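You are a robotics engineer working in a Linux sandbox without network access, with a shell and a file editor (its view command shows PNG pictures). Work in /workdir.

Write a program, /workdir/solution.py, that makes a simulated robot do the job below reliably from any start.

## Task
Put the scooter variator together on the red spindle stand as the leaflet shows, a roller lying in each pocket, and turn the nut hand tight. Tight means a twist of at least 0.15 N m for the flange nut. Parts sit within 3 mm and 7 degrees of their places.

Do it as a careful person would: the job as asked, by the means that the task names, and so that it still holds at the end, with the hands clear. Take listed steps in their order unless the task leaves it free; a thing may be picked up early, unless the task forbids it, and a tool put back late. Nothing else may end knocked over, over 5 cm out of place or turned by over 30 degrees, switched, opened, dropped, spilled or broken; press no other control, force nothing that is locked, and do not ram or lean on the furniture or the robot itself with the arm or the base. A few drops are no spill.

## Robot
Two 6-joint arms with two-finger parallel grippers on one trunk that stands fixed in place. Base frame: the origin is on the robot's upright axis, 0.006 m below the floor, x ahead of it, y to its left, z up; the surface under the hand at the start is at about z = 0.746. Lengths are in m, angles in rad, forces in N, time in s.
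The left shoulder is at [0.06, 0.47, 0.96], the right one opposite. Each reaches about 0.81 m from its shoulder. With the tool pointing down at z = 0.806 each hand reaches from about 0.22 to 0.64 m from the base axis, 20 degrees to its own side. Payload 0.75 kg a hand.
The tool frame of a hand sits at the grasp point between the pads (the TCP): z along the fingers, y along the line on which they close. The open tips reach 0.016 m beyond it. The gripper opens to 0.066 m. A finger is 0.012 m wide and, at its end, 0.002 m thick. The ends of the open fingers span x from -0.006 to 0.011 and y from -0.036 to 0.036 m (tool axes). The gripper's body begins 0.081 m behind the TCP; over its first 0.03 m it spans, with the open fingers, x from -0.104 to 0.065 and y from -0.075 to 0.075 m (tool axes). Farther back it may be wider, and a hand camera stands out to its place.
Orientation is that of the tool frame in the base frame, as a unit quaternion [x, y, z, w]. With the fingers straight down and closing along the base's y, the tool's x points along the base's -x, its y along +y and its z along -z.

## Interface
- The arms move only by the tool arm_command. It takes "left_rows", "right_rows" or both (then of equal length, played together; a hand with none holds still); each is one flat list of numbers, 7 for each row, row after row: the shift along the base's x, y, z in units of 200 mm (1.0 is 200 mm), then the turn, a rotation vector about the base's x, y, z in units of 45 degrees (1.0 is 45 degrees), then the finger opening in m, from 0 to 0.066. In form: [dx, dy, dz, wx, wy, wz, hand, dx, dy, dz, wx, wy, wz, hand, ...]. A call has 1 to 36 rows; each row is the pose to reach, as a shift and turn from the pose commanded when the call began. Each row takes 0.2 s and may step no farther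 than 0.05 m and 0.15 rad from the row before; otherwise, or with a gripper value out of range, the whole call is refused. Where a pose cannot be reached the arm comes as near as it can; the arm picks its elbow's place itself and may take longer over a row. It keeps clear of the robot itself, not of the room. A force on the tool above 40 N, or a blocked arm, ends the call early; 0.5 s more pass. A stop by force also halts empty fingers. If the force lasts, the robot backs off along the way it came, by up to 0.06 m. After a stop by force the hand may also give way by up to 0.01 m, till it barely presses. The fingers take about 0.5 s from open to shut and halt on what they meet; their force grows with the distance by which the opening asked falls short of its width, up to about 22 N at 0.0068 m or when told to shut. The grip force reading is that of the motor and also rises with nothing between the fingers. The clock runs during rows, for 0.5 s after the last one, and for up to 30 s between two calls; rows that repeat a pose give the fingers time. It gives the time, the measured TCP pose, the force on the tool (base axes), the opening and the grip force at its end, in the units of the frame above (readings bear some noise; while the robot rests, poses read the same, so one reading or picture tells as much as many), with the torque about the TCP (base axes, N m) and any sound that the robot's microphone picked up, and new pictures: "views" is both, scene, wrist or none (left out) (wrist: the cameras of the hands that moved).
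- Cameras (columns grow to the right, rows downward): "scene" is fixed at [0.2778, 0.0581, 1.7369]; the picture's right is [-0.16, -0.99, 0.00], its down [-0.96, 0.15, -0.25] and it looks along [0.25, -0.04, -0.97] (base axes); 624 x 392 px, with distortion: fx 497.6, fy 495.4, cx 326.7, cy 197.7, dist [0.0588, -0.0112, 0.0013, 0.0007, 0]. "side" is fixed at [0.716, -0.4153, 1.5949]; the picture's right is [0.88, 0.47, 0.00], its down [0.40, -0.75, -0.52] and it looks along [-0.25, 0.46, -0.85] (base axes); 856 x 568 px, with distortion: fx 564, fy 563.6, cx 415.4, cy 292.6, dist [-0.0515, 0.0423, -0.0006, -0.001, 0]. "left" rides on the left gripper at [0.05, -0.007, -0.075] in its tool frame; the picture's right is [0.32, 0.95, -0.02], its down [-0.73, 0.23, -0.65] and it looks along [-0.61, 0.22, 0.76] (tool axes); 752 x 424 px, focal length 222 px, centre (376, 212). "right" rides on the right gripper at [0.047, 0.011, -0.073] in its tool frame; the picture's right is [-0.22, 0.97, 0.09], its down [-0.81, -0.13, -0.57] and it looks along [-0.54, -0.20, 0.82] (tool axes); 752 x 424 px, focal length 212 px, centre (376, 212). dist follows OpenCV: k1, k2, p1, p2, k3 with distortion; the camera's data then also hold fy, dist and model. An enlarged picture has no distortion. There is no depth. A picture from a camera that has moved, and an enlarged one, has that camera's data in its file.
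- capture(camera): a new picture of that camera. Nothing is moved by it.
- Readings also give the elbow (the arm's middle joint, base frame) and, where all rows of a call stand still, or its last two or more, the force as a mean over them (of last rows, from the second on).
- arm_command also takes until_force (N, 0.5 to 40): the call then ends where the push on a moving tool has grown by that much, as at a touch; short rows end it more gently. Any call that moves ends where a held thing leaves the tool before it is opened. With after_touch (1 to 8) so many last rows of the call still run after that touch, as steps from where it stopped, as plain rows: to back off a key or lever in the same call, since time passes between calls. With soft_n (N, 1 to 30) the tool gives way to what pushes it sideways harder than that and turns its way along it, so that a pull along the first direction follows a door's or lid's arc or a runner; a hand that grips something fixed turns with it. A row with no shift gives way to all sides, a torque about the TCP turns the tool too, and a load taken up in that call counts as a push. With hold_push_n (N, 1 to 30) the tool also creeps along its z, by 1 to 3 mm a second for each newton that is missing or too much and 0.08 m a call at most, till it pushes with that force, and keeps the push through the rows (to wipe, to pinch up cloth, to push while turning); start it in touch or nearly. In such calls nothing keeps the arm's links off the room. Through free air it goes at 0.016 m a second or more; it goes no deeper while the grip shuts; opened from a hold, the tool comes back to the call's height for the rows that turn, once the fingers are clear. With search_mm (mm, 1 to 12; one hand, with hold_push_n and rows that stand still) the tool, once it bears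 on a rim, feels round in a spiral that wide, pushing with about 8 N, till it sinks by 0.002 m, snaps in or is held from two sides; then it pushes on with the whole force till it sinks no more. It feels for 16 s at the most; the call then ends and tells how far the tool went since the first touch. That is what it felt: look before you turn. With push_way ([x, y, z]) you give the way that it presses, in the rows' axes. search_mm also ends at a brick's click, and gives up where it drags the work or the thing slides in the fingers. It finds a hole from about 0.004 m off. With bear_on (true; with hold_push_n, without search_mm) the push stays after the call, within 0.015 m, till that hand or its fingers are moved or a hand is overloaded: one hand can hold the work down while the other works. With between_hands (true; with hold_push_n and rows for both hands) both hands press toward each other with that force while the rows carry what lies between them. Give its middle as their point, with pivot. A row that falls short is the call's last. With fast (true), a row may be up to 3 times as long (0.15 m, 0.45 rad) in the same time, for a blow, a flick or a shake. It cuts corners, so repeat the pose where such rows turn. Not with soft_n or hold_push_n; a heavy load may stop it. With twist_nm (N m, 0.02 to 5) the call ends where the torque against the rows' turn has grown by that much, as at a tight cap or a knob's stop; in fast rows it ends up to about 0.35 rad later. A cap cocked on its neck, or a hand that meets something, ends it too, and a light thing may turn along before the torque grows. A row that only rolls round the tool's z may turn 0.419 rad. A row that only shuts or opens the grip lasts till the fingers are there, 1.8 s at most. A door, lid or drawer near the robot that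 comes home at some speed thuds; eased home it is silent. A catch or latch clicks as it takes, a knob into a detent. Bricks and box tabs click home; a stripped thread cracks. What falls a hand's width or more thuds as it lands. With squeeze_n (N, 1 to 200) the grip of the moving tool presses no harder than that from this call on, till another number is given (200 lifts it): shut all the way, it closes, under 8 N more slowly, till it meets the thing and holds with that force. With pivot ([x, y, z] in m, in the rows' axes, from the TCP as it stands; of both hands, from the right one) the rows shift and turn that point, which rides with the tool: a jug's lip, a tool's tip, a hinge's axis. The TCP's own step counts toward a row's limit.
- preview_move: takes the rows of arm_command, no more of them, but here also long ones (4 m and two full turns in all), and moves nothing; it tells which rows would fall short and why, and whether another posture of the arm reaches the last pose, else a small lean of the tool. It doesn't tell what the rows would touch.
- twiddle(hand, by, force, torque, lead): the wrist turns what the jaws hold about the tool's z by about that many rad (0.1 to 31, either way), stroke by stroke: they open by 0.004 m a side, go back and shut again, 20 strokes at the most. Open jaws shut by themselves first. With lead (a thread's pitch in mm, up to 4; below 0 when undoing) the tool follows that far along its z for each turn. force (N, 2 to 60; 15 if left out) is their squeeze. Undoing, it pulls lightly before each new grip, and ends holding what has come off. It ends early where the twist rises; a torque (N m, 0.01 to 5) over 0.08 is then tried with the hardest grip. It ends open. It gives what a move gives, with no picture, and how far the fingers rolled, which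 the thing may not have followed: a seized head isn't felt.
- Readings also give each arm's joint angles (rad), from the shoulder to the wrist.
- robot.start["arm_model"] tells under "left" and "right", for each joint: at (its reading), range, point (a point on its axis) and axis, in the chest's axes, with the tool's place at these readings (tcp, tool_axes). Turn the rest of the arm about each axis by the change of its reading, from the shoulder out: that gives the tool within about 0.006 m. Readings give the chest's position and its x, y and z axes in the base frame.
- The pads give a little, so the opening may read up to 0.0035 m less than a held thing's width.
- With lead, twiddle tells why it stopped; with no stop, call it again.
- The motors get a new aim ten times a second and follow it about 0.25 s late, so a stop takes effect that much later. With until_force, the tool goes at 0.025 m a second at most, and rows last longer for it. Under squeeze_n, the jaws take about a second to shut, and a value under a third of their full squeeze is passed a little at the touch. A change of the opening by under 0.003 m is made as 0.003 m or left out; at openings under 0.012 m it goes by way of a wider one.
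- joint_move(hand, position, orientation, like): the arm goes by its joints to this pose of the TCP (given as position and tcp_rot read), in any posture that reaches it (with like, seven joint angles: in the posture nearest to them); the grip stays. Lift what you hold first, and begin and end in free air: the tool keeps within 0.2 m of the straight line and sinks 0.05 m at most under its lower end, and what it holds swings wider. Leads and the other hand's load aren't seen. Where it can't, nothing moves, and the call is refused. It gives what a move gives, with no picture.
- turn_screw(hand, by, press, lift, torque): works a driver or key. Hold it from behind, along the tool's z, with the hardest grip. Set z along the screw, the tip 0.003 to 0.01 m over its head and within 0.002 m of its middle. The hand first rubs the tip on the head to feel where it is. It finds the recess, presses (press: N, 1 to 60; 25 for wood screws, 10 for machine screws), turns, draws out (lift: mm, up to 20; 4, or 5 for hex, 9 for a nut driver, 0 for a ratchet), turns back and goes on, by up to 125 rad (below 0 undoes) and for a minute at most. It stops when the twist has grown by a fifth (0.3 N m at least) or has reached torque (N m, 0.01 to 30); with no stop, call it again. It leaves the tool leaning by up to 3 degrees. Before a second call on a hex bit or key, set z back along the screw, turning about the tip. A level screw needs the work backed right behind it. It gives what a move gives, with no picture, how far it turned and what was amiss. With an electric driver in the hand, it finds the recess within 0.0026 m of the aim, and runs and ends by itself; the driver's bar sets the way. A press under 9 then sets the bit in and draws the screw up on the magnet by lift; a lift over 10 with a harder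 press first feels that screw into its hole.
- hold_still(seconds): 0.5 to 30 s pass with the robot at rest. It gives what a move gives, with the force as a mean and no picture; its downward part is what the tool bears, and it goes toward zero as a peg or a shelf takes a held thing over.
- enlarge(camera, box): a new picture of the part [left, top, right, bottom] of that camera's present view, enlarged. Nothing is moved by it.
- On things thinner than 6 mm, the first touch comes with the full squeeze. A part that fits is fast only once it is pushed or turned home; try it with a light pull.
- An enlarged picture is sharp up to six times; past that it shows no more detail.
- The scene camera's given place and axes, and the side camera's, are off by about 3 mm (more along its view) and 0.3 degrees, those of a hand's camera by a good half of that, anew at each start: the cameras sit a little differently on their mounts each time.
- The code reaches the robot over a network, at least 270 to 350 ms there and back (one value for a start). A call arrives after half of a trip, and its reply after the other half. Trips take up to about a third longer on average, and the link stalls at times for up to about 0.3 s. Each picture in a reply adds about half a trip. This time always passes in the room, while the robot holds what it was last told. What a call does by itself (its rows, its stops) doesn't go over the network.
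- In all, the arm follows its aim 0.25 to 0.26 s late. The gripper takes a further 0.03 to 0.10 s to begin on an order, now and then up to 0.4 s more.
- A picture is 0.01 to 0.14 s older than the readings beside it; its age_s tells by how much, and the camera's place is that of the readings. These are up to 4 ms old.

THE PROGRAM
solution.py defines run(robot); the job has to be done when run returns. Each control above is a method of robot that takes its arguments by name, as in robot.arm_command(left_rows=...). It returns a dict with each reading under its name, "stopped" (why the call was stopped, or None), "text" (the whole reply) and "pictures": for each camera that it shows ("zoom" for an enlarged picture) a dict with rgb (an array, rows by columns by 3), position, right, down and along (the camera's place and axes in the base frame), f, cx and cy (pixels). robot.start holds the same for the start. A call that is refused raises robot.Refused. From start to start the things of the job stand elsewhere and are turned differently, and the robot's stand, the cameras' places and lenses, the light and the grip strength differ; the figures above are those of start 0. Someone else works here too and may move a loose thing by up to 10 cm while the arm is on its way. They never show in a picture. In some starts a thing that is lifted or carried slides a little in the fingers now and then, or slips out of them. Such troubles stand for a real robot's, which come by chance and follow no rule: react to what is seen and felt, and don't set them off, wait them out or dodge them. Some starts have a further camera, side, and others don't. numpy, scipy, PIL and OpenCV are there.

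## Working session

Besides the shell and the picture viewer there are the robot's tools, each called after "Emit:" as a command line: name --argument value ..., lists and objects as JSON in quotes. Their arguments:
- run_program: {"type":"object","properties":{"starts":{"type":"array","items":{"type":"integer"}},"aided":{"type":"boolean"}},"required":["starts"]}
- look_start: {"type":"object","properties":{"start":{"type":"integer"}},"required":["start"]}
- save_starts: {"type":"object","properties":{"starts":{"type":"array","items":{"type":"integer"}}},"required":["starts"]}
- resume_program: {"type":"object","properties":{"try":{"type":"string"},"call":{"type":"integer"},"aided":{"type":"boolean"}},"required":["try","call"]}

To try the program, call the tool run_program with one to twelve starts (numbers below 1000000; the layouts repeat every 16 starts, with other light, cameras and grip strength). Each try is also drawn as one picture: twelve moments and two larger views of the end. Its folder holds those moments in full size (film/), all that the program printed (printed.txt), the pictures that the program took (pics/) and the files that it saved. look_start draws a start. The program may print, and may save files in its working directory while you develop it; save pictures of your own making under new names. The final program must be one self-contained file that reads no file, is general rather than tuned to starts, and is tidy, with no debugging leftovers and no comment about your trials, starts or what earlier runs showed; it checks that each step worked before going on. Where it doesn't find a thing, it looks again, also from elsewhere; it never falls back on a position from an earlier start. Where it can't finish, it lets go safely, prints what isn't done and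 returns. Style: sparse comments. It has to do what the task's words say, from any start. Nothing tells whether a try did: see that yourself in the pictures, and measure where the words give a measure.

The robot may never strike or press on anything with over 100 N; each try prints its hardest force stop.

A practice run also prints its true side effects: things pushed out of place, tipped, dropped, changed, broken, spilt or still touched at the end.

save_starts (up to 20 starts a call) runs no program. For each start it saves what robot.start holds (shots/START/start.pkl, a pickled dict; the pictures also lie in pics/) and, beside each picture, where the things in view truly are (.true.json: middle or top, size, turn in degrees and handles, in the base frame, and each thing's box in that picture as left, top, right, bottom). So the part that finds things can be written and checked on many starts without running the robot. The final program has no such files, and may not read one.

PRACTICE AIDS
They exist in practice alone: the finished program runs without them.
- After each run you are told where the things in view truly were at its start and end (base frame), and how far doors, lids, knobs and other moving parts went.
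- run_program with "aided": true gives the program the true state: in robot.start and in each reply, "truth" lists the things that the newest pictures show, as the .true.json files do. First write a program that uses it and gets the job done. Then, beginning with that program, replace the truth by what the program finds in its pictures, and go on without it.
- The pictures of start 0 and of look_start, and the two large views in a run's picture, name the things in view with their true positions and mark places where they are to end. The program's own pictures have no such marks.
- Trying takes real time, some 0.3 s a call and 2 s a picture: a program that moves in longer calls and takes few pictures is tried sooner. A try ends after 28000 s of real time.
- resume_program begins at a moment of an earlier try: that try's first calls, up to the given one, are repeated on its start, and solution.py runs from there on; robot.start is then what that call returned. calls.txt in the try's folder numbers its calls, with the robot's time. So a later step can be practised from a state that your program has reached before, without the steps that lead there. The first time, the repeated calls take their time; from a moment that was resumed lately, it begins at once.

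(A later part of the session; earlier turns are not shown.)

```bash
cd /workdir && cat src/i_job.py
```

```text
# ---------------------------------------------------------------- the job

ROLL = 2.7   # the wrist's turn to either side for a stroke on the nut


class Job(Bench):
    def __init__(self, robot):
        super().__init__(robot)
        self.target = self.held = self.lost_at = None
        self.tried = []

    # ------------------------------------------------------------ choosing a grip

    def grips(self, kind):
        """Ways to pinch a part: closing axis, width and whether the part can be put in when held so."""
        if kind == 'roller':
            return [(EZ, 14, True), (-EZ, 14, True)] + [(toward(a * DEG), 18, False) for a in range(0, 360, 30)]
        if kind == 'piece':
            return [(EY, 19, True), (-EY, 19, True), (EX, 11, False), (-EX, 11, False)]
        angles = {'nut': range(0, 360, 60), 'sheave': range(30, 360, 60)}.get(kind, range(0, 360, 15))
        return [(toward(a * DEG), WIDTH[kind], True) for a in angles]

    def strain(self, arm, T, roll=0.0):
        """How awkward a tool pose is for the arm."""
        turn, slack = wrap(heading(-T[:3, 0]) - arm.bearing(T[:3, 3])), arm.slack(T)
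        return 0.05 * abs(turn - roll) + 10 * max(0, 0.022 - slack) + 10 * (abs(turn) > 2.8 or slack < 0.012)

    def best_seat(self, arm, kind, hold):
        rise, roll = EZ * (ENTRIES[kind][0] + 10) * self.k, ROLL * (kind == 'nut')
        return min(((self.strain(arm, shifted(self.axle @ seat @ inv(hold), rise), roll), seat)
                    for seat in self.seats(kind)), key=lambda option: option[0])

    def obstacles(self, but):
        things = [('stand', self.stand)] + [(p.kind, p.T) for p in self.loose + self.fitted if p is not but]
        return np.vstack([PLINTH + EZ * self.table] + [apply(T, self.shapes[kind].points[::3]) for kind, T in things])

    def crowding(self, T, hand, obstacles):
        """What the hand lacks of a safe distance from the table and from other things."""
        low = apply(T, HAND_CORNERS)[:, 2].min() - self.table
        return max(0, 0.004 - hand.distance(apply(inv(T), obstacles))) + 5 * max(0, 0.018 - low)

    def plan_grasp(self, arm, part):
        """The tool's pose for a grasp, the width there, and whether the part can go straight to its seat."""
        def surcharge(T, width, direct):
            if not arm.reaches(T):
                return np.inf
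            seating = min(self.best_seat(arm, kind, self.levelled(kind, inv(T) @ part.T))[0], 2) if direct else 0
            return seating + 150 * self.crowding(T, hands[width], obstacles)

        kind, options = part.kind, []
        point = apply(part.T, np.array(PINCH[kind]) * self.k) + 1.5 * MM * EZ * (kind == 'roller')
        top = part.T[:3, :3] @ RESTS[kind][0]
        for axis, width, fitting in self.grips(kind):
            y = part.T[:3, :3] @ axis
            for tilt in np.arange(-51, 52, 3) * DEG if abs(y[2]) < 0.6 else ():
                z = rot(y * tilt) @ unit(y * y[2] - EZ)
                R = np.c_[np.cross(y, z), y, z]
                T = pose(R, point - R @ (TIP * [kind != 'nut', 1, 1]))
                lean = abs(np.arcsin(z @ part.T[:3, 2])) if kind == 'roller' else angle_between(z, -top)
                direct = fitting and lean <= LEAN[kind] * DEG
                cost = lean + 0.3 * angle_between(z, -EZ) + self.strain(arm, T) + (not direct) + 0.2 * (not fitting)
                if not direct and lean < 45 * DEG:
                    cost += 0.8 * (45 * DEG - lean)
                cost += 0.3 * sum((y @ before) ** 8 for before in self.tried)
                options.append((cost, T, width * self.k, direct))
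        hands = {width: hand_shape(width + 0.01) for width in {option[2] for option in options}}
        obstacles = self.obstacles(part)
        T, width, direct = cheapest(options, surcharge, kind)
        trace('grasp', kind, angle_between(T[:3, 2], -EZ) / DEG, arm.joints_for(T), direct, self.crowding(T, hands[width], obstacles))
        return T, width, direct

    def levelled(self, kind, hold):
        """A roller counts as turned about its axis so that the fingers come from its top."""
        return hold @ spun(heading(-hold[2, :3])) if kind == 'roller' else hold

    # ------------------------------------------------------------ picking

    def pick(self, arm, part):
        """Takes hold of a part. Tells whether it can go to its seat as it is held."""
        T = self.plan_grasp(arm, part)[0]
        arm.swing(arm.within_reach(shifted(T, -T[:3, 2] * 0.045 + 0.04 * EZ), 0.012))
        arm.line(shifted(T, -T[:3, 2] * 0.035))
        self.spot(arm, part)
        again, width, direct = self.plan_grasp(arm, part)
        if norm(gap(T, again)[3:]) > 0.4:
            arm.line(shifted(T, -T[:3, 2] * 0.08))
            arm.swing(shifted(again, -again[:3, 2] * 0.08))
        T, arm.order = again, width + 0.01
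        self.tried.append(T[:3, 1])
        arm.line(shifted(T, -T[:3, 2] * 0.016), 0.006)
        arm.settle(shifted(T, -T[:3, 2] * 0.016), 2 * MM, 4 * MM, 2 * DEG, 6)
        arm.line(shifted(T, -T[:3, 2] * 0.001), 0.004)
        self.pinch(arm, part, T, width)
        self.tried.pop()
        self.loose.remove(part)
        if self.entered(part.kind, part.T) is None:
            away = EZ * 2 if apart(self.middle(part), self.stand[:3, 3]) < 0.06 else EZ - arm.T[:3, 2]
            arm.line(shifted(arm.T, away * 0.012), 0.005)
            self.check_hold(arm, part)
        return direct

    def pinch(self, arm, part, T, width):
        arm.settle(T, (0.6 if part.kind == 'nut' else 1.2) * MM, 1.2 * MM, 1.2 * DEG, 8)
        part.hold = inv(arm.T) @ part.T
        arm.jaws(0)
        trace('shut', arm.opening * 1e3, width * 1e3, arm.reply[arm.side + '_grip_force'], gap(T, arm.T)[:3] * 1e3, arm.reply[arm.side + '_force'])
        if abs(arm.opening - width) > 0.003:
            raise Trouble(f'the grip missed the {part.kind}')
        self.held, arm.grip = part, arm.opening

    def check_hold(self, arm, part):
        shape, before = self.shapes[part.kind], part.hold
        view = self.past_stand(arm.look(apply(arm.T @ before, shape.centre), shape.radius * 0.85 + 0.008))
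        guesses = [arm.T @ pose(rot(EY * a * DEG), TIP) @ pose(None, -TIP) @ before for a in (-12, -6, 0, 6, 12)]
        fit = locate(view, shape, guesses, 0.006, stiffness(0.002, [3 * DEG, 10 * DEG, 5 * DEG], arm.T[:3, :3]))
        if fit.score > 0.45 and fit.count > 40:
            hold = inv(arm.T) @ fit.T
            if part.kind in ROUND:
                hold[:3, :3] = turn_onto(before[:3, 2], hold[:3, 2]) @ before[:3, :3]
            trace('hold change', gap(before, hold)[:3] * 1e3, gap(before, hold)[3:] / DEG)
            part.hold = hold
        part.hold = self.levelled(part.kind, part.hold)

    def carry(self, arm, part, T):
        """Takes the held part to a tool pose, no higher than the things on the way call for."""
        shape, obstacles = self.shapes[part.kind], self.obstacles(part)
        hang = max(A[2, 3] - apply(A @ part.hold, shape.points)[:, 2].min() for A in (arm.T, T))
        unknown = 0.06 if any(self.missing(kind) for kind in ('boss',) + LARGE if kind != part.kind) else 0.025
        short = shifted(T, np.r_[unit(arm.T[:2, 3] - T[:2, 3]) * (0.09 + shape.radius), 0])
        for stop in (short, T)[apart(arm.T[:3, 3], T[:3, 3]) < 0.11 + shape.radius:]:
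            way = np.linspace(arm.T[:2, 3], stop[:2, 3], 20)
            near = cdist(obstacles[:, :2], way).min(1) < shape.radius + 0.025
            height = obstacles[near, 2].max(initial=self.table + unknown) + hang + 0.015
            if stop is short:
                stop[2, 3] = height
            self.travel(arm, arm.within_reach(stop, 0.012), height - self.table, 0.018)

    def set_down(self, arm, part, room=0.04):
        """Puts the held part on the table within easy reach, as nearly upright as the grip allows."""
        def surcharge(T, _):
            return 150 * self.crowding(T, hand, obstacles) if arm.reaches(T) else np.inf

        kind, shape = part.kind, self.shapes[part.kind]
        obstacles, hand = self.obstacles(part), hand_shape(arm.opening + 0.012)
        spots = [np.array([x - shape.radius, arm.sign * y, self.table]) for x in (0.33, 0.3) for y in (0.15, 0.19, 0.23, 0.28)]
        cramped = [20 * max(0, shape.radius + room - cdist(obstacles[:, :2], [spot[:2]]).min()) for spot in spots]
        ups = [rot(EZ * a * DEG) @ up for up in RESTS[kind] for a in range(0, 360, 60 if kind == 'nut' and up[0] else 360)]
        options = []
        for up, lean, yaw in product(ups, (0,) if kind in LARGE else (0, -6, 6, -12, 12), range(0, 360, 15)):
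            R = rot(EZ * yaw * DEG) @ upright(up)
            held = R @ rot(part.hold[1, :3] * lean * DEG)
            for spot, cost in zip(spots, cramped):
                rest, leaning = (pose(A, spot - A @ shape.centre * [1, 1, 0] - EZ * (shape.points @ A[2]).min()) for A in (R, held))
                T = leaning @ inv(part.hold)
                if T[2, 2] < -0.55:
                    options.append((cost + 2 * angle_between(up, ups[0]) + 0.03 * abs(lean) + self.strain(arm, T), T, rest))
        T, rest = cheapest(options, surcharge, 'table')
        trace('set down', angle_between(T[:3, 2], -EZ) / DEG, arm.joints_for(T), rest[2, :3], rest[:3, 3] * 1e3, self.crowding(T, hand, obstacles))
        self.carry(arm, part, shifted(T, 0.018 * EZ))
        self.press(arm, T)
        part.T, part.quality, self.held = rest, SURE, None
        self.loose.append(part)
        arm.jaws(arm.opening + 0.012)
        arm.line(shifted(arm.T, 0.02 * EZ - arm.T[:3, 2] * 0.03), 0.006)

    # ------------------------------------------------------------ placing

    def press(self, arm, T):
        """Lowers the tool to a pose, with a light push if it is held up. Returns the height that remains."""
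        extra = 0.0
        while extra < 0.0085:
            high = arm.T[2, 3] - T[2, 3]
            if high < 0.0008:
                break
            goal = max(high - 0.008, 0) if not extra else max(high - 0.003, 0) - extra
            arm.line(shifted(T, EZ * goal), 0.003, learn=False)
            left = arm.T[2, 3] - T[2, 3]
            trace('press', goal * 1e3, gap(T, arm.T) * 1e3, arm.reply[arm.side + '_force'], arm.opening)
            extra = extra + 0.003 if high - left < 0.0015 else 0.0
        return arm.T[2, 3] - T[2, 3]

    def poised(self, part, rise):
        """The tool's pose that has the held part so high above its seat."""
        return self.axle @ shifted(part.seat, EZ * rise * self.k) @ inv(part.hold)

    def rise(self, arm, part):
        return (arm.T[2, 3] - self.poised(part, 0)[2, 3]) / self.k

    def insert(self, arm, part, entry, end):
        """Lines the held part up just above an entry and lowers it through."""
        for attempt in range(4):
            if attempt or self.rise(arm, part) > entry + 8 and part.kind == 'piece':
                arm.line(self.poised(part, entry + 5), 0.004)
            self.check_hold(arm, part)
            self.check_stand(arm, (self.shapes[part.kind], arm.T @ part.hold), doubt=(1 if part.kind in LARGE else 3) * MM)
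            aside = toward(attempt * 2.6) * 0.8 * MM * (attempt > 1)
            height = entry + 3 if attempt else min(entry + 3, self.rise(arm, part) + 1)
            arm.settle(shifted(self.poised(part, height), aside), 0.5 * MM, 1.8 * MM)
            trace('entry', entry, gap(self.poised(part, height), arm.T) * 1e3, arm.reply[arm.side + '_force'])
            if self.press(arm, shifted(self.poised(part, end), aside)) < 2 * MM:
                return
            self.check_hold(arm, part)
            if self.rise(arm, part) < end + 2:
                return
        raise Trouble(f'the {part.kind} does not go in')

    def place(self, arm, part):
        kind, entries, before = part.kind, ENTRIES[part.kind], len(self.fitted)
        part.seat = self.entered(kind, part.T)
        if part.seat is None:
            part.seat = self.best_seat(arm, kind, part.hold)[1]
            self.carry(arm, part, self.poised(part, entries[0] + 12))
        ends = [rise + 3 for rise in entries[1:]] + [{'roller': 5, 'nut': 7}.get(kind, 0)]
        for entry, end in zip(entries, ends):
            if not end or self.rise(arm, part) > end + 1:
                self.insert(arm, part, entry, end)
        if kind == 'nut':
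            self.tighten(arm, part)
        self.let_go(arm)
        self.take_stock(arm, kind)
        if len(self.fitted) <= before:
            raise Trouble(f'the {kind} does not sit in its place')

    def let_go(self, arm):
        self.held = None
        arm.jaws(arm.opening + 0.008)
        arm.line(arm.within_reach(shifted(arm.T, EZ * 0.028), 0.008), 0.005)

    def tighten(self, arm, part):
        """Screws the held nut down, stroke by stroke, until it stands up to the twist."""
        for _ in range(14):
            arm.line(shifted(arm.T, -EZ * max(0.0015, (self.rise(arm, part) - 4) * self.k)), learn=False)
            try:
                arm.roll(max(arm.q[5] + ROLL - 0.2, 0), PITCH, twist_nm=0.08)
                trace('stroke', self.rise(arm, part), arm.twist, arm.reply[arm.side + '_force'])
            except Stopped as stop:
                if 'torque' not in str(stop):
                    raise
                self.tight = self.pull_tight(arm)
                if self.tight:
                    return
            self.regrip(arm, part)
        raise Trouble('the nut does not get tight')

    def pull_tight(self, arm):
        twists = []
        while len(twists) < 16 and arm.q[5] > -ROLL - 0.2 and arm.opening < arm.grip + MM:
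            arm.roll(0.06)
            twists.append(arm.twist)
            if len(twists) >= 3 and not 0.1 < np.mean(twists[-3:]) < 0.3:
                break
        trace('twists', np.round(twists, 2).tolist(), arm.opening, arm.grip)
        return len(twists) >= 3 and np.mean(twists[-3:]) > 0.22

    def regrip(self, arm, part):
        """Opens, turns the wrist back and takes the nut by its flats again."""
        shape, T = self.shapes['nut'], arm.T @ part.hold
        arm.jaws(0.03)
        arm.roll(arm.q[5] - ROLL + 0.15)
        view = self.past_stand(arm.look(apply(T, shape.centre), 0.02))
        guesses = [pose(rot(EZ * a * DEG), T[:3, 3]) for a in range(0, 60, 10)]
        self.note_part(arm, part, locate(view, shape, guesses, 0.006, stiffness(0.003, [DEG, DEG, 8 * DEG])))
        self.note_stand(pose(self.axle[:3, :3], np.r_[part.T[:2, 3], self.stand[2, 3]]))
        yaw = heading(-arm.T[:3, 0]) - 0.2
        R = attitude(yaw + wrap(heading(part.T[:3, 1]) - yaw, 60 * DEG))
        part.T = pose(rot(EZ * heading(part.T[:3, 0])), part.T[:3, 3])
        self.pinch(arm, part, pose(R, part.T[:3, 3] + EZ * (PINCH['nut'][2] * self.k + TIP[2])), WIDTH['nut'] * self.k)

    # ------------------------------------------------------------ the course of the work

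    def wake(self):
        for arm in self.arms:
            arm.sync()
            self.park(arm)
        for arm in self.arms:
            for bearing in (30, 45, 15):
                arm.jaws(0.035)
                if arm.find_mount():
                    break
                self.overlook(self.switch(arm), self.tiles(arm, [bearing], [0.4])[0], 1)
        self.find_stand(self.arm)

    def get_bearings(self):
        """Calibrates each arm on the stand and looks its side of the table over."""
        while len(self.calibrated) < len(self.arms):
            self.fetch_stand()
            arm = self.switch(next(arm for arm in [self.arm] + self.arms if arm not in self.calibrated))
            for distance, turn, tilt in ((0.16, 0, 0), (0.1, -110, 0), (0.1, 110, 0), (0.12, 0, 25), (0.085, 0, 0)):
                self.sight_stand(arm, distance, turn * DEG, tilt * DEG)
                self.expect_stand_at_hand()
            for point in self.tiles(arm, (42, 17), (0.35, 0.47, 0.59, 0.71)):
                self.survey(arm, point)
            self.calibrated.append(arm)
        self.plan_tour(np.array([0.55, 0.2 * self.arm.sign]))

    def expect_stand_at_hand(self):
        if apart(self.stand[:3, 3], WORK_PLACE) > 0.035:
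            raise Trouble('the stand has been moved')

    def build(self, count):
        """Fits parts in the leaflet's order until so many are in place."""
        while len(self.fitted) < count:
            self.fetch_stand()
            part = self.find(self.undone()[0])
            trace('=====', part.kind, part.quality)
            arm = self.arm_for(self.middle(part))
            if self.witness is not arm:
                self.visit_stand(arm)
                self.expect_stand_at_hand()
            self.target = part
            self.take(arm, part)
            self.place(arm, part)
            self.target, self.tried = None, []

    def take(self, arm, part):
        """Gets a grip with which the part can be fitted, putting it down and taking it anew if need be."""
        for _ in range(4):
            self.inspect(arm, part)
            if self.pick(arm, part):
                return
            self.set_down(arm, part)
        raise Trouble(f'the {part.kind} cannot be got into a fitting grip')

    def free_hand(self):
        """Puts down what the working hand holds, or leaves it on its way to the seat, and draws back."""
        arm, part = self.arm, self.held
        if arm.aim is None:
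            return
        arm.trim = np.zeros(6)
        if part and arm.holding and self.entered(part.kind, arm.T @ part.hold) is None:
            self.check_hold(arm, part)
            self.set_down(arm, part, 0.12)
        else:
            if self.target in self.loose:
                self.loose.remove(self.target)
                self.lost_at = self.middle(self.target) if self.target.quality >= SURE else None
            elif self.target:
                self.lost_at = arm.T[:3, 3]
            self.target = None
            self.let_go(arm)
        self.target = None

    def recover(self):
        """After a setback, sees anew how things stand."""
        self.free_hand()
        kind = self.undone()[0]
        self.take_stock(self.arm, kind)
        if self.lost_at is not None and self.missing(kind):
            self.plan_tour(self.lost_at)
            self.survey(self.arm, np.r_[self.lost_at[:2], self.table], 0.12)
        self.lost_at = None

    def persist(self, step, remedy, tries):
        for attempt in range(tries):
            try:
                if attempt:
                    remedy()
                return step()
            except (Trouble, self.robot.Refused, np.linalg.LinAlgError) as trouble:
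                setback = str(trouble)
                trace('SETBACK', setback)
        raise Defeat(setback)

    def work(self):
        self.persist(self.wake, self.free_hand, 4)
        self.persist(self.get_bearings, self.free_hand, 6)
        for count in range(sum(COUNTS.values())):
            trace(save(self, str(count)))
            self.persist(partial(self.build, count + 1), self.recover, 14)

    def withdraw(self):
        """Lets go safely and takes the hands away."""
        for step in [self.free_hand] * bool(self.undone()) + [lambda: self.park(self.arm)]:
            with suppress(Defeat):
                self.persist(step, lambda: self.let_go(self.arm), 3)


def run(robot):
    job = Job(robot)
    try:
        job.work()
        print('The variator is together and its nut is tight.')
    except Defeat as reason:
        print(f'Stopped, because {reason}. Not done: {", ".join(job.undone())}.')
    finally:
        job.withdraw()
```

```bash
cd /workdir && cat src/e_arm.py src/g_survey.py
```

```text
# ---------------------------------------------------------------- the arms

JOINTS = [0, 1, 3, 4, 5, 6]
DOWN = np.diag([-1.0, 1, -1])
TIP = np.array([3.3, 0, 16.3]) * MM
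WIDE = 0.066
HAND = [((-32, 32), (-75, 75), (-200, -81)), ((32, 66), (-28, 28), (-95, -74)), ((-112, -32), (-28, 28), (-135, -95))]
HAND_CORNERS = np.array([(x, y, z) for xs, ys, zs in HAND for x in xs for y in ys for z in zs]) * MM


class Trouble(Exception):
    """A step did not work out."""


class Stopped(Trouble):
    """The robot ended a move early."""


class Defeat(Exception):
    """The job cannot be finished."""


def attitude(yaw, tilt=0.0):
    """Fingers down and leaning toward yaw by tilt; the camera sits on the side opposite to yaw."""
    return rot(EZ * yaw) @ rot(-EY * tilt) @ DOWN


def finger_shape(opening, grow=-0.1):
    s = Shape(1, 2)
    for half in (np.eye(3), MIRROR):
        out = np.array([0, opening / 2 / MM, 0])
        tip = np.array([(8.24, 0, 16.44), (-1.6, -0.1, 16.22), (8.22, 1.79, 16.44), (-1.6, 1.79, 16.22)]) + out
        root = np.array([(23.86, 8.74, -65), (-30.63, 8.07, -65), (24.63, 37.74, -65), (-30.63, 37.74, -65)]) + out
        s.line([tip[0], tip[1], (tip[1] + root[1]) / 2], half)
        s.line([tip[2], 0.6 * tip[2] + 0.4 * root[2]], half)
        s.solid(np.vstack([tip, root]), half, grow)
        s.box((10, 27.5), out[1] + np.array([6.5, 38]), (-64, -46), half, grow)
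    return s


def hand_shape(opening):
    s = finger_shape(opening)
    for box in HAND:
        s.box(*box)
    return s


def reading_pose(reply, side):
    return pose(Rotation.from_quat(reply[side + '_tcp_rot']).as_matrix(), reply[side + '_position'])


class Chain:
    def __init__(self, start, side):
        model = start['arm_model'][side]
        chest = pose(Rotation.from_matrix(np.array(start['chest axes']).T).as_matrix(), start['chest position'])
        self.at, self.limits = np.array(model['at'])[JOINTS], np.array(model['range'])[JOINTS]
        self.points = apply(chest, np.array(model['point'])[JOINTS])
        self.axes = unit(np.array(model['axis'])[JOINTS] @ chest[:3, :3].T)
        self.home = chest @ pose(Rotation.from_matrix(np.array(model['tool_axes']).T).as_matrix(), model['tcp'])
        self.shoulder, self.wrist = self.points[1], apply(inv(self.home), self.points[4])
        self.reach = norm(self.points[2] - self.points[1]) + norm(self.points[4] - self.points[2])

    def frames(self, q):
        R, p, axes, points = np.eye(3), np.zeros(3), [], []
        for axis, point, angle in zip(self.axes, self.points, q - self.at):
            axes.append(R @ axis)
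            points.append(R @ point + p)
            R = R @ rot(axis * angle)
            p = points[-1] - R @ point
        return pose(R, p) @ self.home, np.array(axes), np.array(points)

    def fk(self, q):
        return self.frames(q)[0]

    def jacobian(self, q):
        T, axes, points = self.frames(q)
        return np.vstack([np.cross(axes, T[:3, 3] - points).T, axes.T])

    def ik(self, T, q):
        for _ in range(30):
            miss = gap(self.fk(q), T)
            if np.abs(miss).max() < 1e-5:
                break
            J = self.jacobian(q)
            step = np.linalg.solve(J.T @ J + 1e-5 * np.eye(6), J.T @ miss)
            q = q + step / max(1, np.abs(step).max() / 0.4)
        return q

    def solve(self, T):
        """The elbow-up posture for a pose."""
        before, after = (heading(apply(A, self.wrist) - self.shoulder) for A in (self.home, T))
        q = np.array([self.at[0] + self.axes[0, 2] * wrap(after - before), 0.6, 1.2, 0, 1.2, 0])
        A, axes, _ = self.frames(q)
        across = A[:3, :3].T @ turn_onto(T[:3, 2], A[:3, 2]) @ T[:3, 0]
        q[5] = heading(across) * (axes[5] @ A[:3, 2])
        return wrap(self.ik(T, q))


class Arm:
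    """One arm. Poses are where the tool truly is, as far as the calibration knows; q are joint readings."""

    FRICTION = np.array([2.4, 14.5, 5.5, 1.7, 2.5, 1.8]) * 1e-3
    SAG = np.array([0, 39, 24, 0, 45, 0]) * 1e-3
    SCATTER = np.array([0.5, 1.5, 2.5, 1.2, 2.0, 2.0]) * 1e-3
    BREAKAWAY = np.array([0.5, 0.5, 3, 3, 8, 6]) * 1e-3
    SUBSETS = np.array([[bool(k >> j & 1) for j in range(6)] for k in range(1, 64)])

    def __init__(self, robot, side):
        self.robot, self.side, self.sign = robot, side, 1 if side == 'left' else -1
        self.chain = Chain(robot.start, side)
        self.offsets, self.shift, self.bend = np.zeros(6), np.zeros(3), np.eye(4)
        self.trim, self.friction = np.zeros(6), self.FRICTION.copy()
        self.order, self.grip, self.aim = WIDE, 0.0, None
        self.note(robot.start)
        self.given_mount = inv(reading_pose(robot.start, side)) @ camera_pose(robot.start['pictures'][side])
        self.mount, self.pictures = self.given_mount, 1

    def note(self, reply):
        self.reply, self.opening = reply, reply[self.side + '_opening']
        self.q = self.chain.ik(reading_pose(reply, self.side), np.array(reply[self.side + '_joint angles'])[JOINTS])

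    def pose_at(self, q):
        return shifted(self.chain.fk(q + self.offsets) @ self.bend, self.shift)

    @property
    def T(self):
        return self.pose_at(self.q)

    @property
    def holding(self):
        return self.grip > 0 and abs(self.opening - self.grip) < 0.0035

    @property
    def twist(self):
        """The torque with which the tool turns what it holds about its z."""
        return -float(self.T[:3, 2] @ self.reply[self.side + '_moment'])

    def joints_for(self, T, near=None):
        T = shifted(T, -self.shift) @ inv(self.bend)
        return (self.chain.solve(T) if near is None else self.chain.ik(T, near + self.offsets)) - self.offsets

    def slack(self, T):
        """How much farther the wrist could reach."""
        return self.chain.reach - norm(apply(T, self.chain.wrist) - self.shift - self.chain.shoulder)

    def bearing(self, point):
        return heading(point - self.chain.shoulder)

    def reaches(self, T):
        if self.slack(T) < 0.012:
            return False
        q = self.joints_for(T)
        low, high = self.chain.limits.T
        spare = np.array([0.1, 0.02, 0.1, 0.1, 0.1, 0.15])
        return bool(norm(gap(self.pose_at(q), T)) < 1e-3 and q[4] > 0.2 and abs(q[3]) < 1.3
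                    and np.all((q > low + spare) & (q < high - spare)))

    def lead(self, q, way):
        """The aim that brings the joints to q against gravity and friction when they come the given way."""
        return q + self.SAG * self.chain.jacobian(q)[2] + self.trim + way * self.friction

    def sync(self):
        """Gives the robot a known aim, from which the following rows count."""
        self.aim = self.chain.fk(self.lead(self.q, 0))
        self.note(self.robot.joint_move(hand=self.side, position=self.aim[:3, 3].tolist(),
                                        orientation=Rotation.from_matrix(self.aim[:3, :3]).as_quat().tolist(),
                                        like=np.insert(self.q, 2, 0).tolist()))

    def command(self, aims, **options):
        rows, last = [], self.aim
        for aim in aims:
            step = gap(last, aim)
            n = int(max(norm(step[:3]) / 0.048, norm(step[3:]) / 0.145)) + 1
            rows += [moved(last, step * k / n) for k in range(1, n)] + [aim]
            last = aim
        for i in range(0, len(rows), 36):
            batch = rows[i:i + 36]
            flat = [np.r_[gap(self.aim, aim) / np.repeat([0.2, 45 * DEG], 3), self.order] for aim in batch]
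            self.note(self.robot.arm_command(**{self.side + '_rows': np.ravel(flat).round(9).tolist()}, **options))
            self.aim = batch[-1]
            if self.reply['stopped']:
                self.aim = reading_pose(self.reply, self.side)
                raise Stopped(self.reply['stopped'])
            if self.grip and not self.holding:
                raise Trouble('the fingers have lost their hold')

    def follow(self, path, learn=True, way=None, **options):
        ways = np.clip(np.diff([self.q] + path, axis=0) * len(path) / 0.004, -1, 1) if way is None else [way]
        self.command([self.chain.fk(self.lead(q, w)) for q, w in zip(path, ways)], **options)
        if learn:
            miss = np.clip(path[-1] - self.q, -0.012, 0.012)
            self.trim = np.clip(self.trim + 0.25 * miss, -0.03, 0.03)
            self.friction = np.clip(self.friction + 0.12 * miss * ways[-1], 0.4 * self.FRICTION, 1.4 * self.FRICTION)

    def line(self, T, step=0.012, **options):
        A, path = self.T, [self.q]
        way = gap(A, T)
        n = int(max(norm(way[:3]) / step, norm(way[3:]) / 0.1)) + 1
        for k in range(1, n + 1):
            path.append(self.joints_for(moved(A, way * k / n), path[-1]))
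        self.follow(path[1:], **options)

    def swing(self, T, step=0.026):
        """Goes straight through free air, easing in and out, and turns the tool the way its joints allow."""
        start, way, path = self.T[:3, 3], self.joints_for(T) - self.q, []
        n = int(max(norm(T[:3, 3] - start) / step, np.abs(way).max() / 0.09)) + 2
        for share in np.sin(np.pi / 2 * np.arange(1, n + 1) / n) ** 2:
            q = self.q + way * share
            A = pose(self.pose_at(q)[:3, :3], start + (T[:3, 3] - start) * share)
            path.append(self.joints_for(self.within_reach(A, 0.01), q))
        self.follow(path)

    def within_reach(self, T, slack=0.02):
        while self.slack(T) < slack:
            T = shifted(T, -0.002 * toward(self.bearing(T[:3, 3])))
        return T

    def nudge(self, miss, tolerance):
        """Corrects a small miss with those joints that do it with the least scatter."""
        J, miss = self.chain.jacobian(self.q + self.offsets) / tolerance[:, None], miss / tolerance
        scatter = (J ** 2).sum(0) * self.SCATTER ** 2
        steps = np.zeros(self.SUBSETS.shape)
        for step, used in zip(steps, self.SUBSETS):
            A = J[:, used]
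            step[used] = np.linalg.solve(A.T @ A + 0.002 * np.diag((A ** 2).sum(0)), A.T @ miss)
        step = steps[np.argmin(((steps @ J.T - miss) ** 2).sum(1) + self.SUBSETS @ scatter)]
        self.follow([self.q + step], way=np.clip(step / self.BREAKAWAY, -1, 1))

    def settle(self, T, across=0.6 * MM, height=1.2 * MM, turn=1.0 * DEG, tries=12):
        tolerance = np.array([across, across, height, turn, turn, turn])
        for _ in range(tries):
            miss = gap(self.T, T)
            if np.all(np.abs(miss) < tolerance):
                return
            if norm(miss[:3]) > 0.004 or norm(miss[3:]) > 5 * DEG:
                self.line(T, 0.004)
            else:
                self.nudge(miss, tolerance)

    def jaws(self, opening):
        self.order, self.grip = float(np.clip(opening, 0, WIDE)), 0.0
        self.command([self.aim] * 2)

    def roll(self, angle, pitch=0.0, **options):
        angles = np.linspace(0, angle, int(abs(angle) / 0.14) + 3)[1:]
        self.command([self.aim @ spun(a, pitch * a / (2 * np.pi)) for a in angles], **options)

    def look(self, centre, radius):
        """An enlarged picture of a ball in the room from the hand's camera."""
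        whole = View(self.robot.start['pictures'][self.side], self.T @ self.mount)
        picture = enlarge(self.robot, self.side, whole, centre, radius)
        camera = camera_pose(picture)
        drift = gap(self.given_mount, inv(reading_pose(self.reply, self.side)) @ camera)
        if norm(drift[:3]) < MM:
            self.pictures += 1
            self.given_mount = moved(self.given_mount, drift / self.pictures)
        self.q = self.chain.ik(camera @ inv(self.given_mount), self.q)
        view = View(picture, self.T @ self.mount)
        view.blockers = [(finger_shape(self.opening, 0.7), self.T)]
        return view

    def find_mount(self):
        """Corrects the camera's place on the hand by the edges of the fingers."""
        view = self.look(apply(self.T, (0, 0, -0.005)), 0.028)
        view.T, view.blockers = self.given_mount, []
        fingers = finger_shape(self.opening, -0.4)
        fingers.points = fingers.points - view.eye
        fingers.hulls = []
        given = pose(None, view.eye)
        prior = stiffness(1.5 * MM, 0.15 * DEG)
        starts = [shifted(given, view.T[:3, :3] @ (x, y, 0) * MM) for x in (-2.5, 0, 2.5) for y in (-2.5, 0, 2.5)]
        fit = max((refine(view, fingers, T, prior, given) for T in starts), key=lambda f: f.score)
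        if fit.score > 0.6:
            self.mount = given @ inv(fit.T) @ view.T
        return fit.score > 0.6


# ---------------------------------------------------------------- finding things

def red_patches(view, level):
    """Middles of the red patches on a level, those most like the stand's base in area first."""
    r, g, b = cv2.split(cv2.GaussianBlur(view.rgb, (0, 0), 1).astype(np.float32))
    red = ((r > 1.7 * g + 10) & (g - b < 0.2 * (r - g))).astype(np.uint8)
    found = []
    for outline in cv2.findContours(red, cv2.RETR_EXTERNAL, cv2.CHAIN_APPROX_SIMPLE)[0]:
        corners = cv2.convexHull(outline)[:, 0]
        if cv2.contourArea(corners) > 200 and all(view.ray(uv)[2] < -0.2 for uv in corners):
            m = cv2.moments(np.float32([view.on_level(uv, level)[:2] / MM for uv in corners]))
            found.append((abs(np.log(m['m00'] / 120 ** 2)), np.array([m['m10'] / m['m00'] * MM, m['m01'] / m['m00'] * MM, level])))
    return [point for _, point in sorted(found, key=lambda item: item[0])]


def upright(up):
    """The turn that points a part's direction up."""
    return rot(EX * np.pi) if up[2] < -0.999 else turn_onto(up, EZ)


def resting_turns(kind):
    """The ways in which a part may be turned: lying flat, and leaning across an edge."""
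    flat = [rot(EZ * a * DEG) for a in SPINS[kind]]
    leans = {'sheave': (9, 18, 30), 'plate': (9, 20, 35), 'spacer': (20, 35), 'nut': (20, 35), 'piece': (25,),
             'boss': (20, 70), 'roller': (65,)}[kind]
    leaning = [rot(toward(a * DEG) * lean * DEG) @ R for lean in leans
               for a in range(0, 360, 15 if kind in ROUND else 45) for R in flat]
    ups = [up for up in RESTS[kind] if up[2] < 1] + [unit(np.array([0, y, 1])) for y in (-2, 2) if kind == 'piece']
    flat += [rot(EZ * a * DEG) @ upright(up) for up in ups for a in range(0, 180 if kind in ROUND else 360, 12)]
    return flat, leaning


def busy_spots(view, level, radius):
    """Points on a level round which sharp edges run in several directions, the busiest first."""
    size = radius * view.f / view.depth(view.on_level((view.w / 2, view.h / 2), level)) / 4
    strength = view.tensor[..., :1] + view.tensor[..., 2:]
    small = cv2.resize(view.tensor * strength / (strength ** 2 + 4), None, fx=0.25, fy=0.25, interpolation=cv2.INTER_AREA)
    a, b, c = cv2.split(cv2.GaussianBlur(small, (0, 0), 0.65 * size, borderType=cv2.BORDER_CONSTANT))
    busy = (a + c - cv2.magnitude(a - c, 2 * b)) / 2
    y, x = np.nonzero((busy == cv2.dilate(busy, np.ones((5, 5), np.uint8))) & (busy > np.percentile(busy, 30) + 0.08 / size))
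    points = [view.on_level((4 * x[i] + 1.5, 4 * y[i] + 1.5), level) for i in np.argsort(-busy[y, x])]
    return [point for point in points if view.clear(point[None])[0]]


def coloured_like(kind, colours):
    """Which of the colours such a part may have."""
    r, g, b = colours.T
    top = colours.max(1)
    tint = 1 - colours.min(1) / (top + 1)
    if kind == 'roller':
        return (b > 1.3 * r + 8) & (b > 1.1 * g)
    if kind == 'plate':
        return (b < 0.78 * g) & (g > 0.66 * r) & (r > 0.85 * g)
    if kind in ('boss', 'nut'):
        return (top < 150) & (tint * top < 0.28 * top + 8)
    return (tint < 0.38) & (top > {'piece': 130, 'spacer': 90, 'sheave': 30}[kind])


def colour_share(view, kind, X):
    colours = view.colours(X)
    return coloured_like(kind, colours).mean() if len(colours) else 0.0


def body_points(shape):
    rng = np.random.default_rng(0)
    return (rng.choice(shape.points, 400) + 4 * rng.choice(shape.points, 400)) / 5


def recognise(view, kind, shape, point, floor, reach):
    """The fit of a part that rests on a floor, or a board's height above it, near the line of sight to a point."""
    def resting(R):
        height = -((shape.points - shape.centre) @ R[2]).min()
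        return pose(R, view.on_level(view.project(point), floor + 0.006 + height) - R @ shape.centre)

    def plausible(fit):
        foot = apply(fit.T, shape.points)[:, 2].min() - floor
        return fit.share > 0.45 and -0.014 < foot < 0.024 and colour_share(view, kind, apply(fit.T, body)) > 0.5

    def best(turns, give):
        return locate(view, shape, list(map(resting, turns)), reach, stiffness(0.006, [give, give, 10 * DEG]), 6, plausible)

    body = body_points(shape)
    if colour_share(view, kind, point + (body - shape.centre) * (1 + reach / shape.radius / 2)) < 0.1:
        return Fit(None)
    flat_turns, leaning_turns = resting_turns(kind)
    flat = best(flat_turns, 0.3 * DEG)
    if flat.quality > 1.45:
        return flat
    leaning = best(leaning_turns, 8 * DEG)
    return leaning if leaning.support > 1.12 * flat.support else flat


def silhouette(view, X, margin):
    """The mask of the points' hull in the picture, grown by a margin (m)."""
    mask = np.zeros((view.h, view.w), np.uint8)
    hull = cv2.convexHull(np.rint(view.project(X)).astype(np.int32))
    cv2.fillConvexPoly(mask, hull, 1)
    cv2.polylines(mask, [hull], True, 1, int(2 * margin * view.f / view.depth(X[0])) + 1)
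    return mask > 0
```

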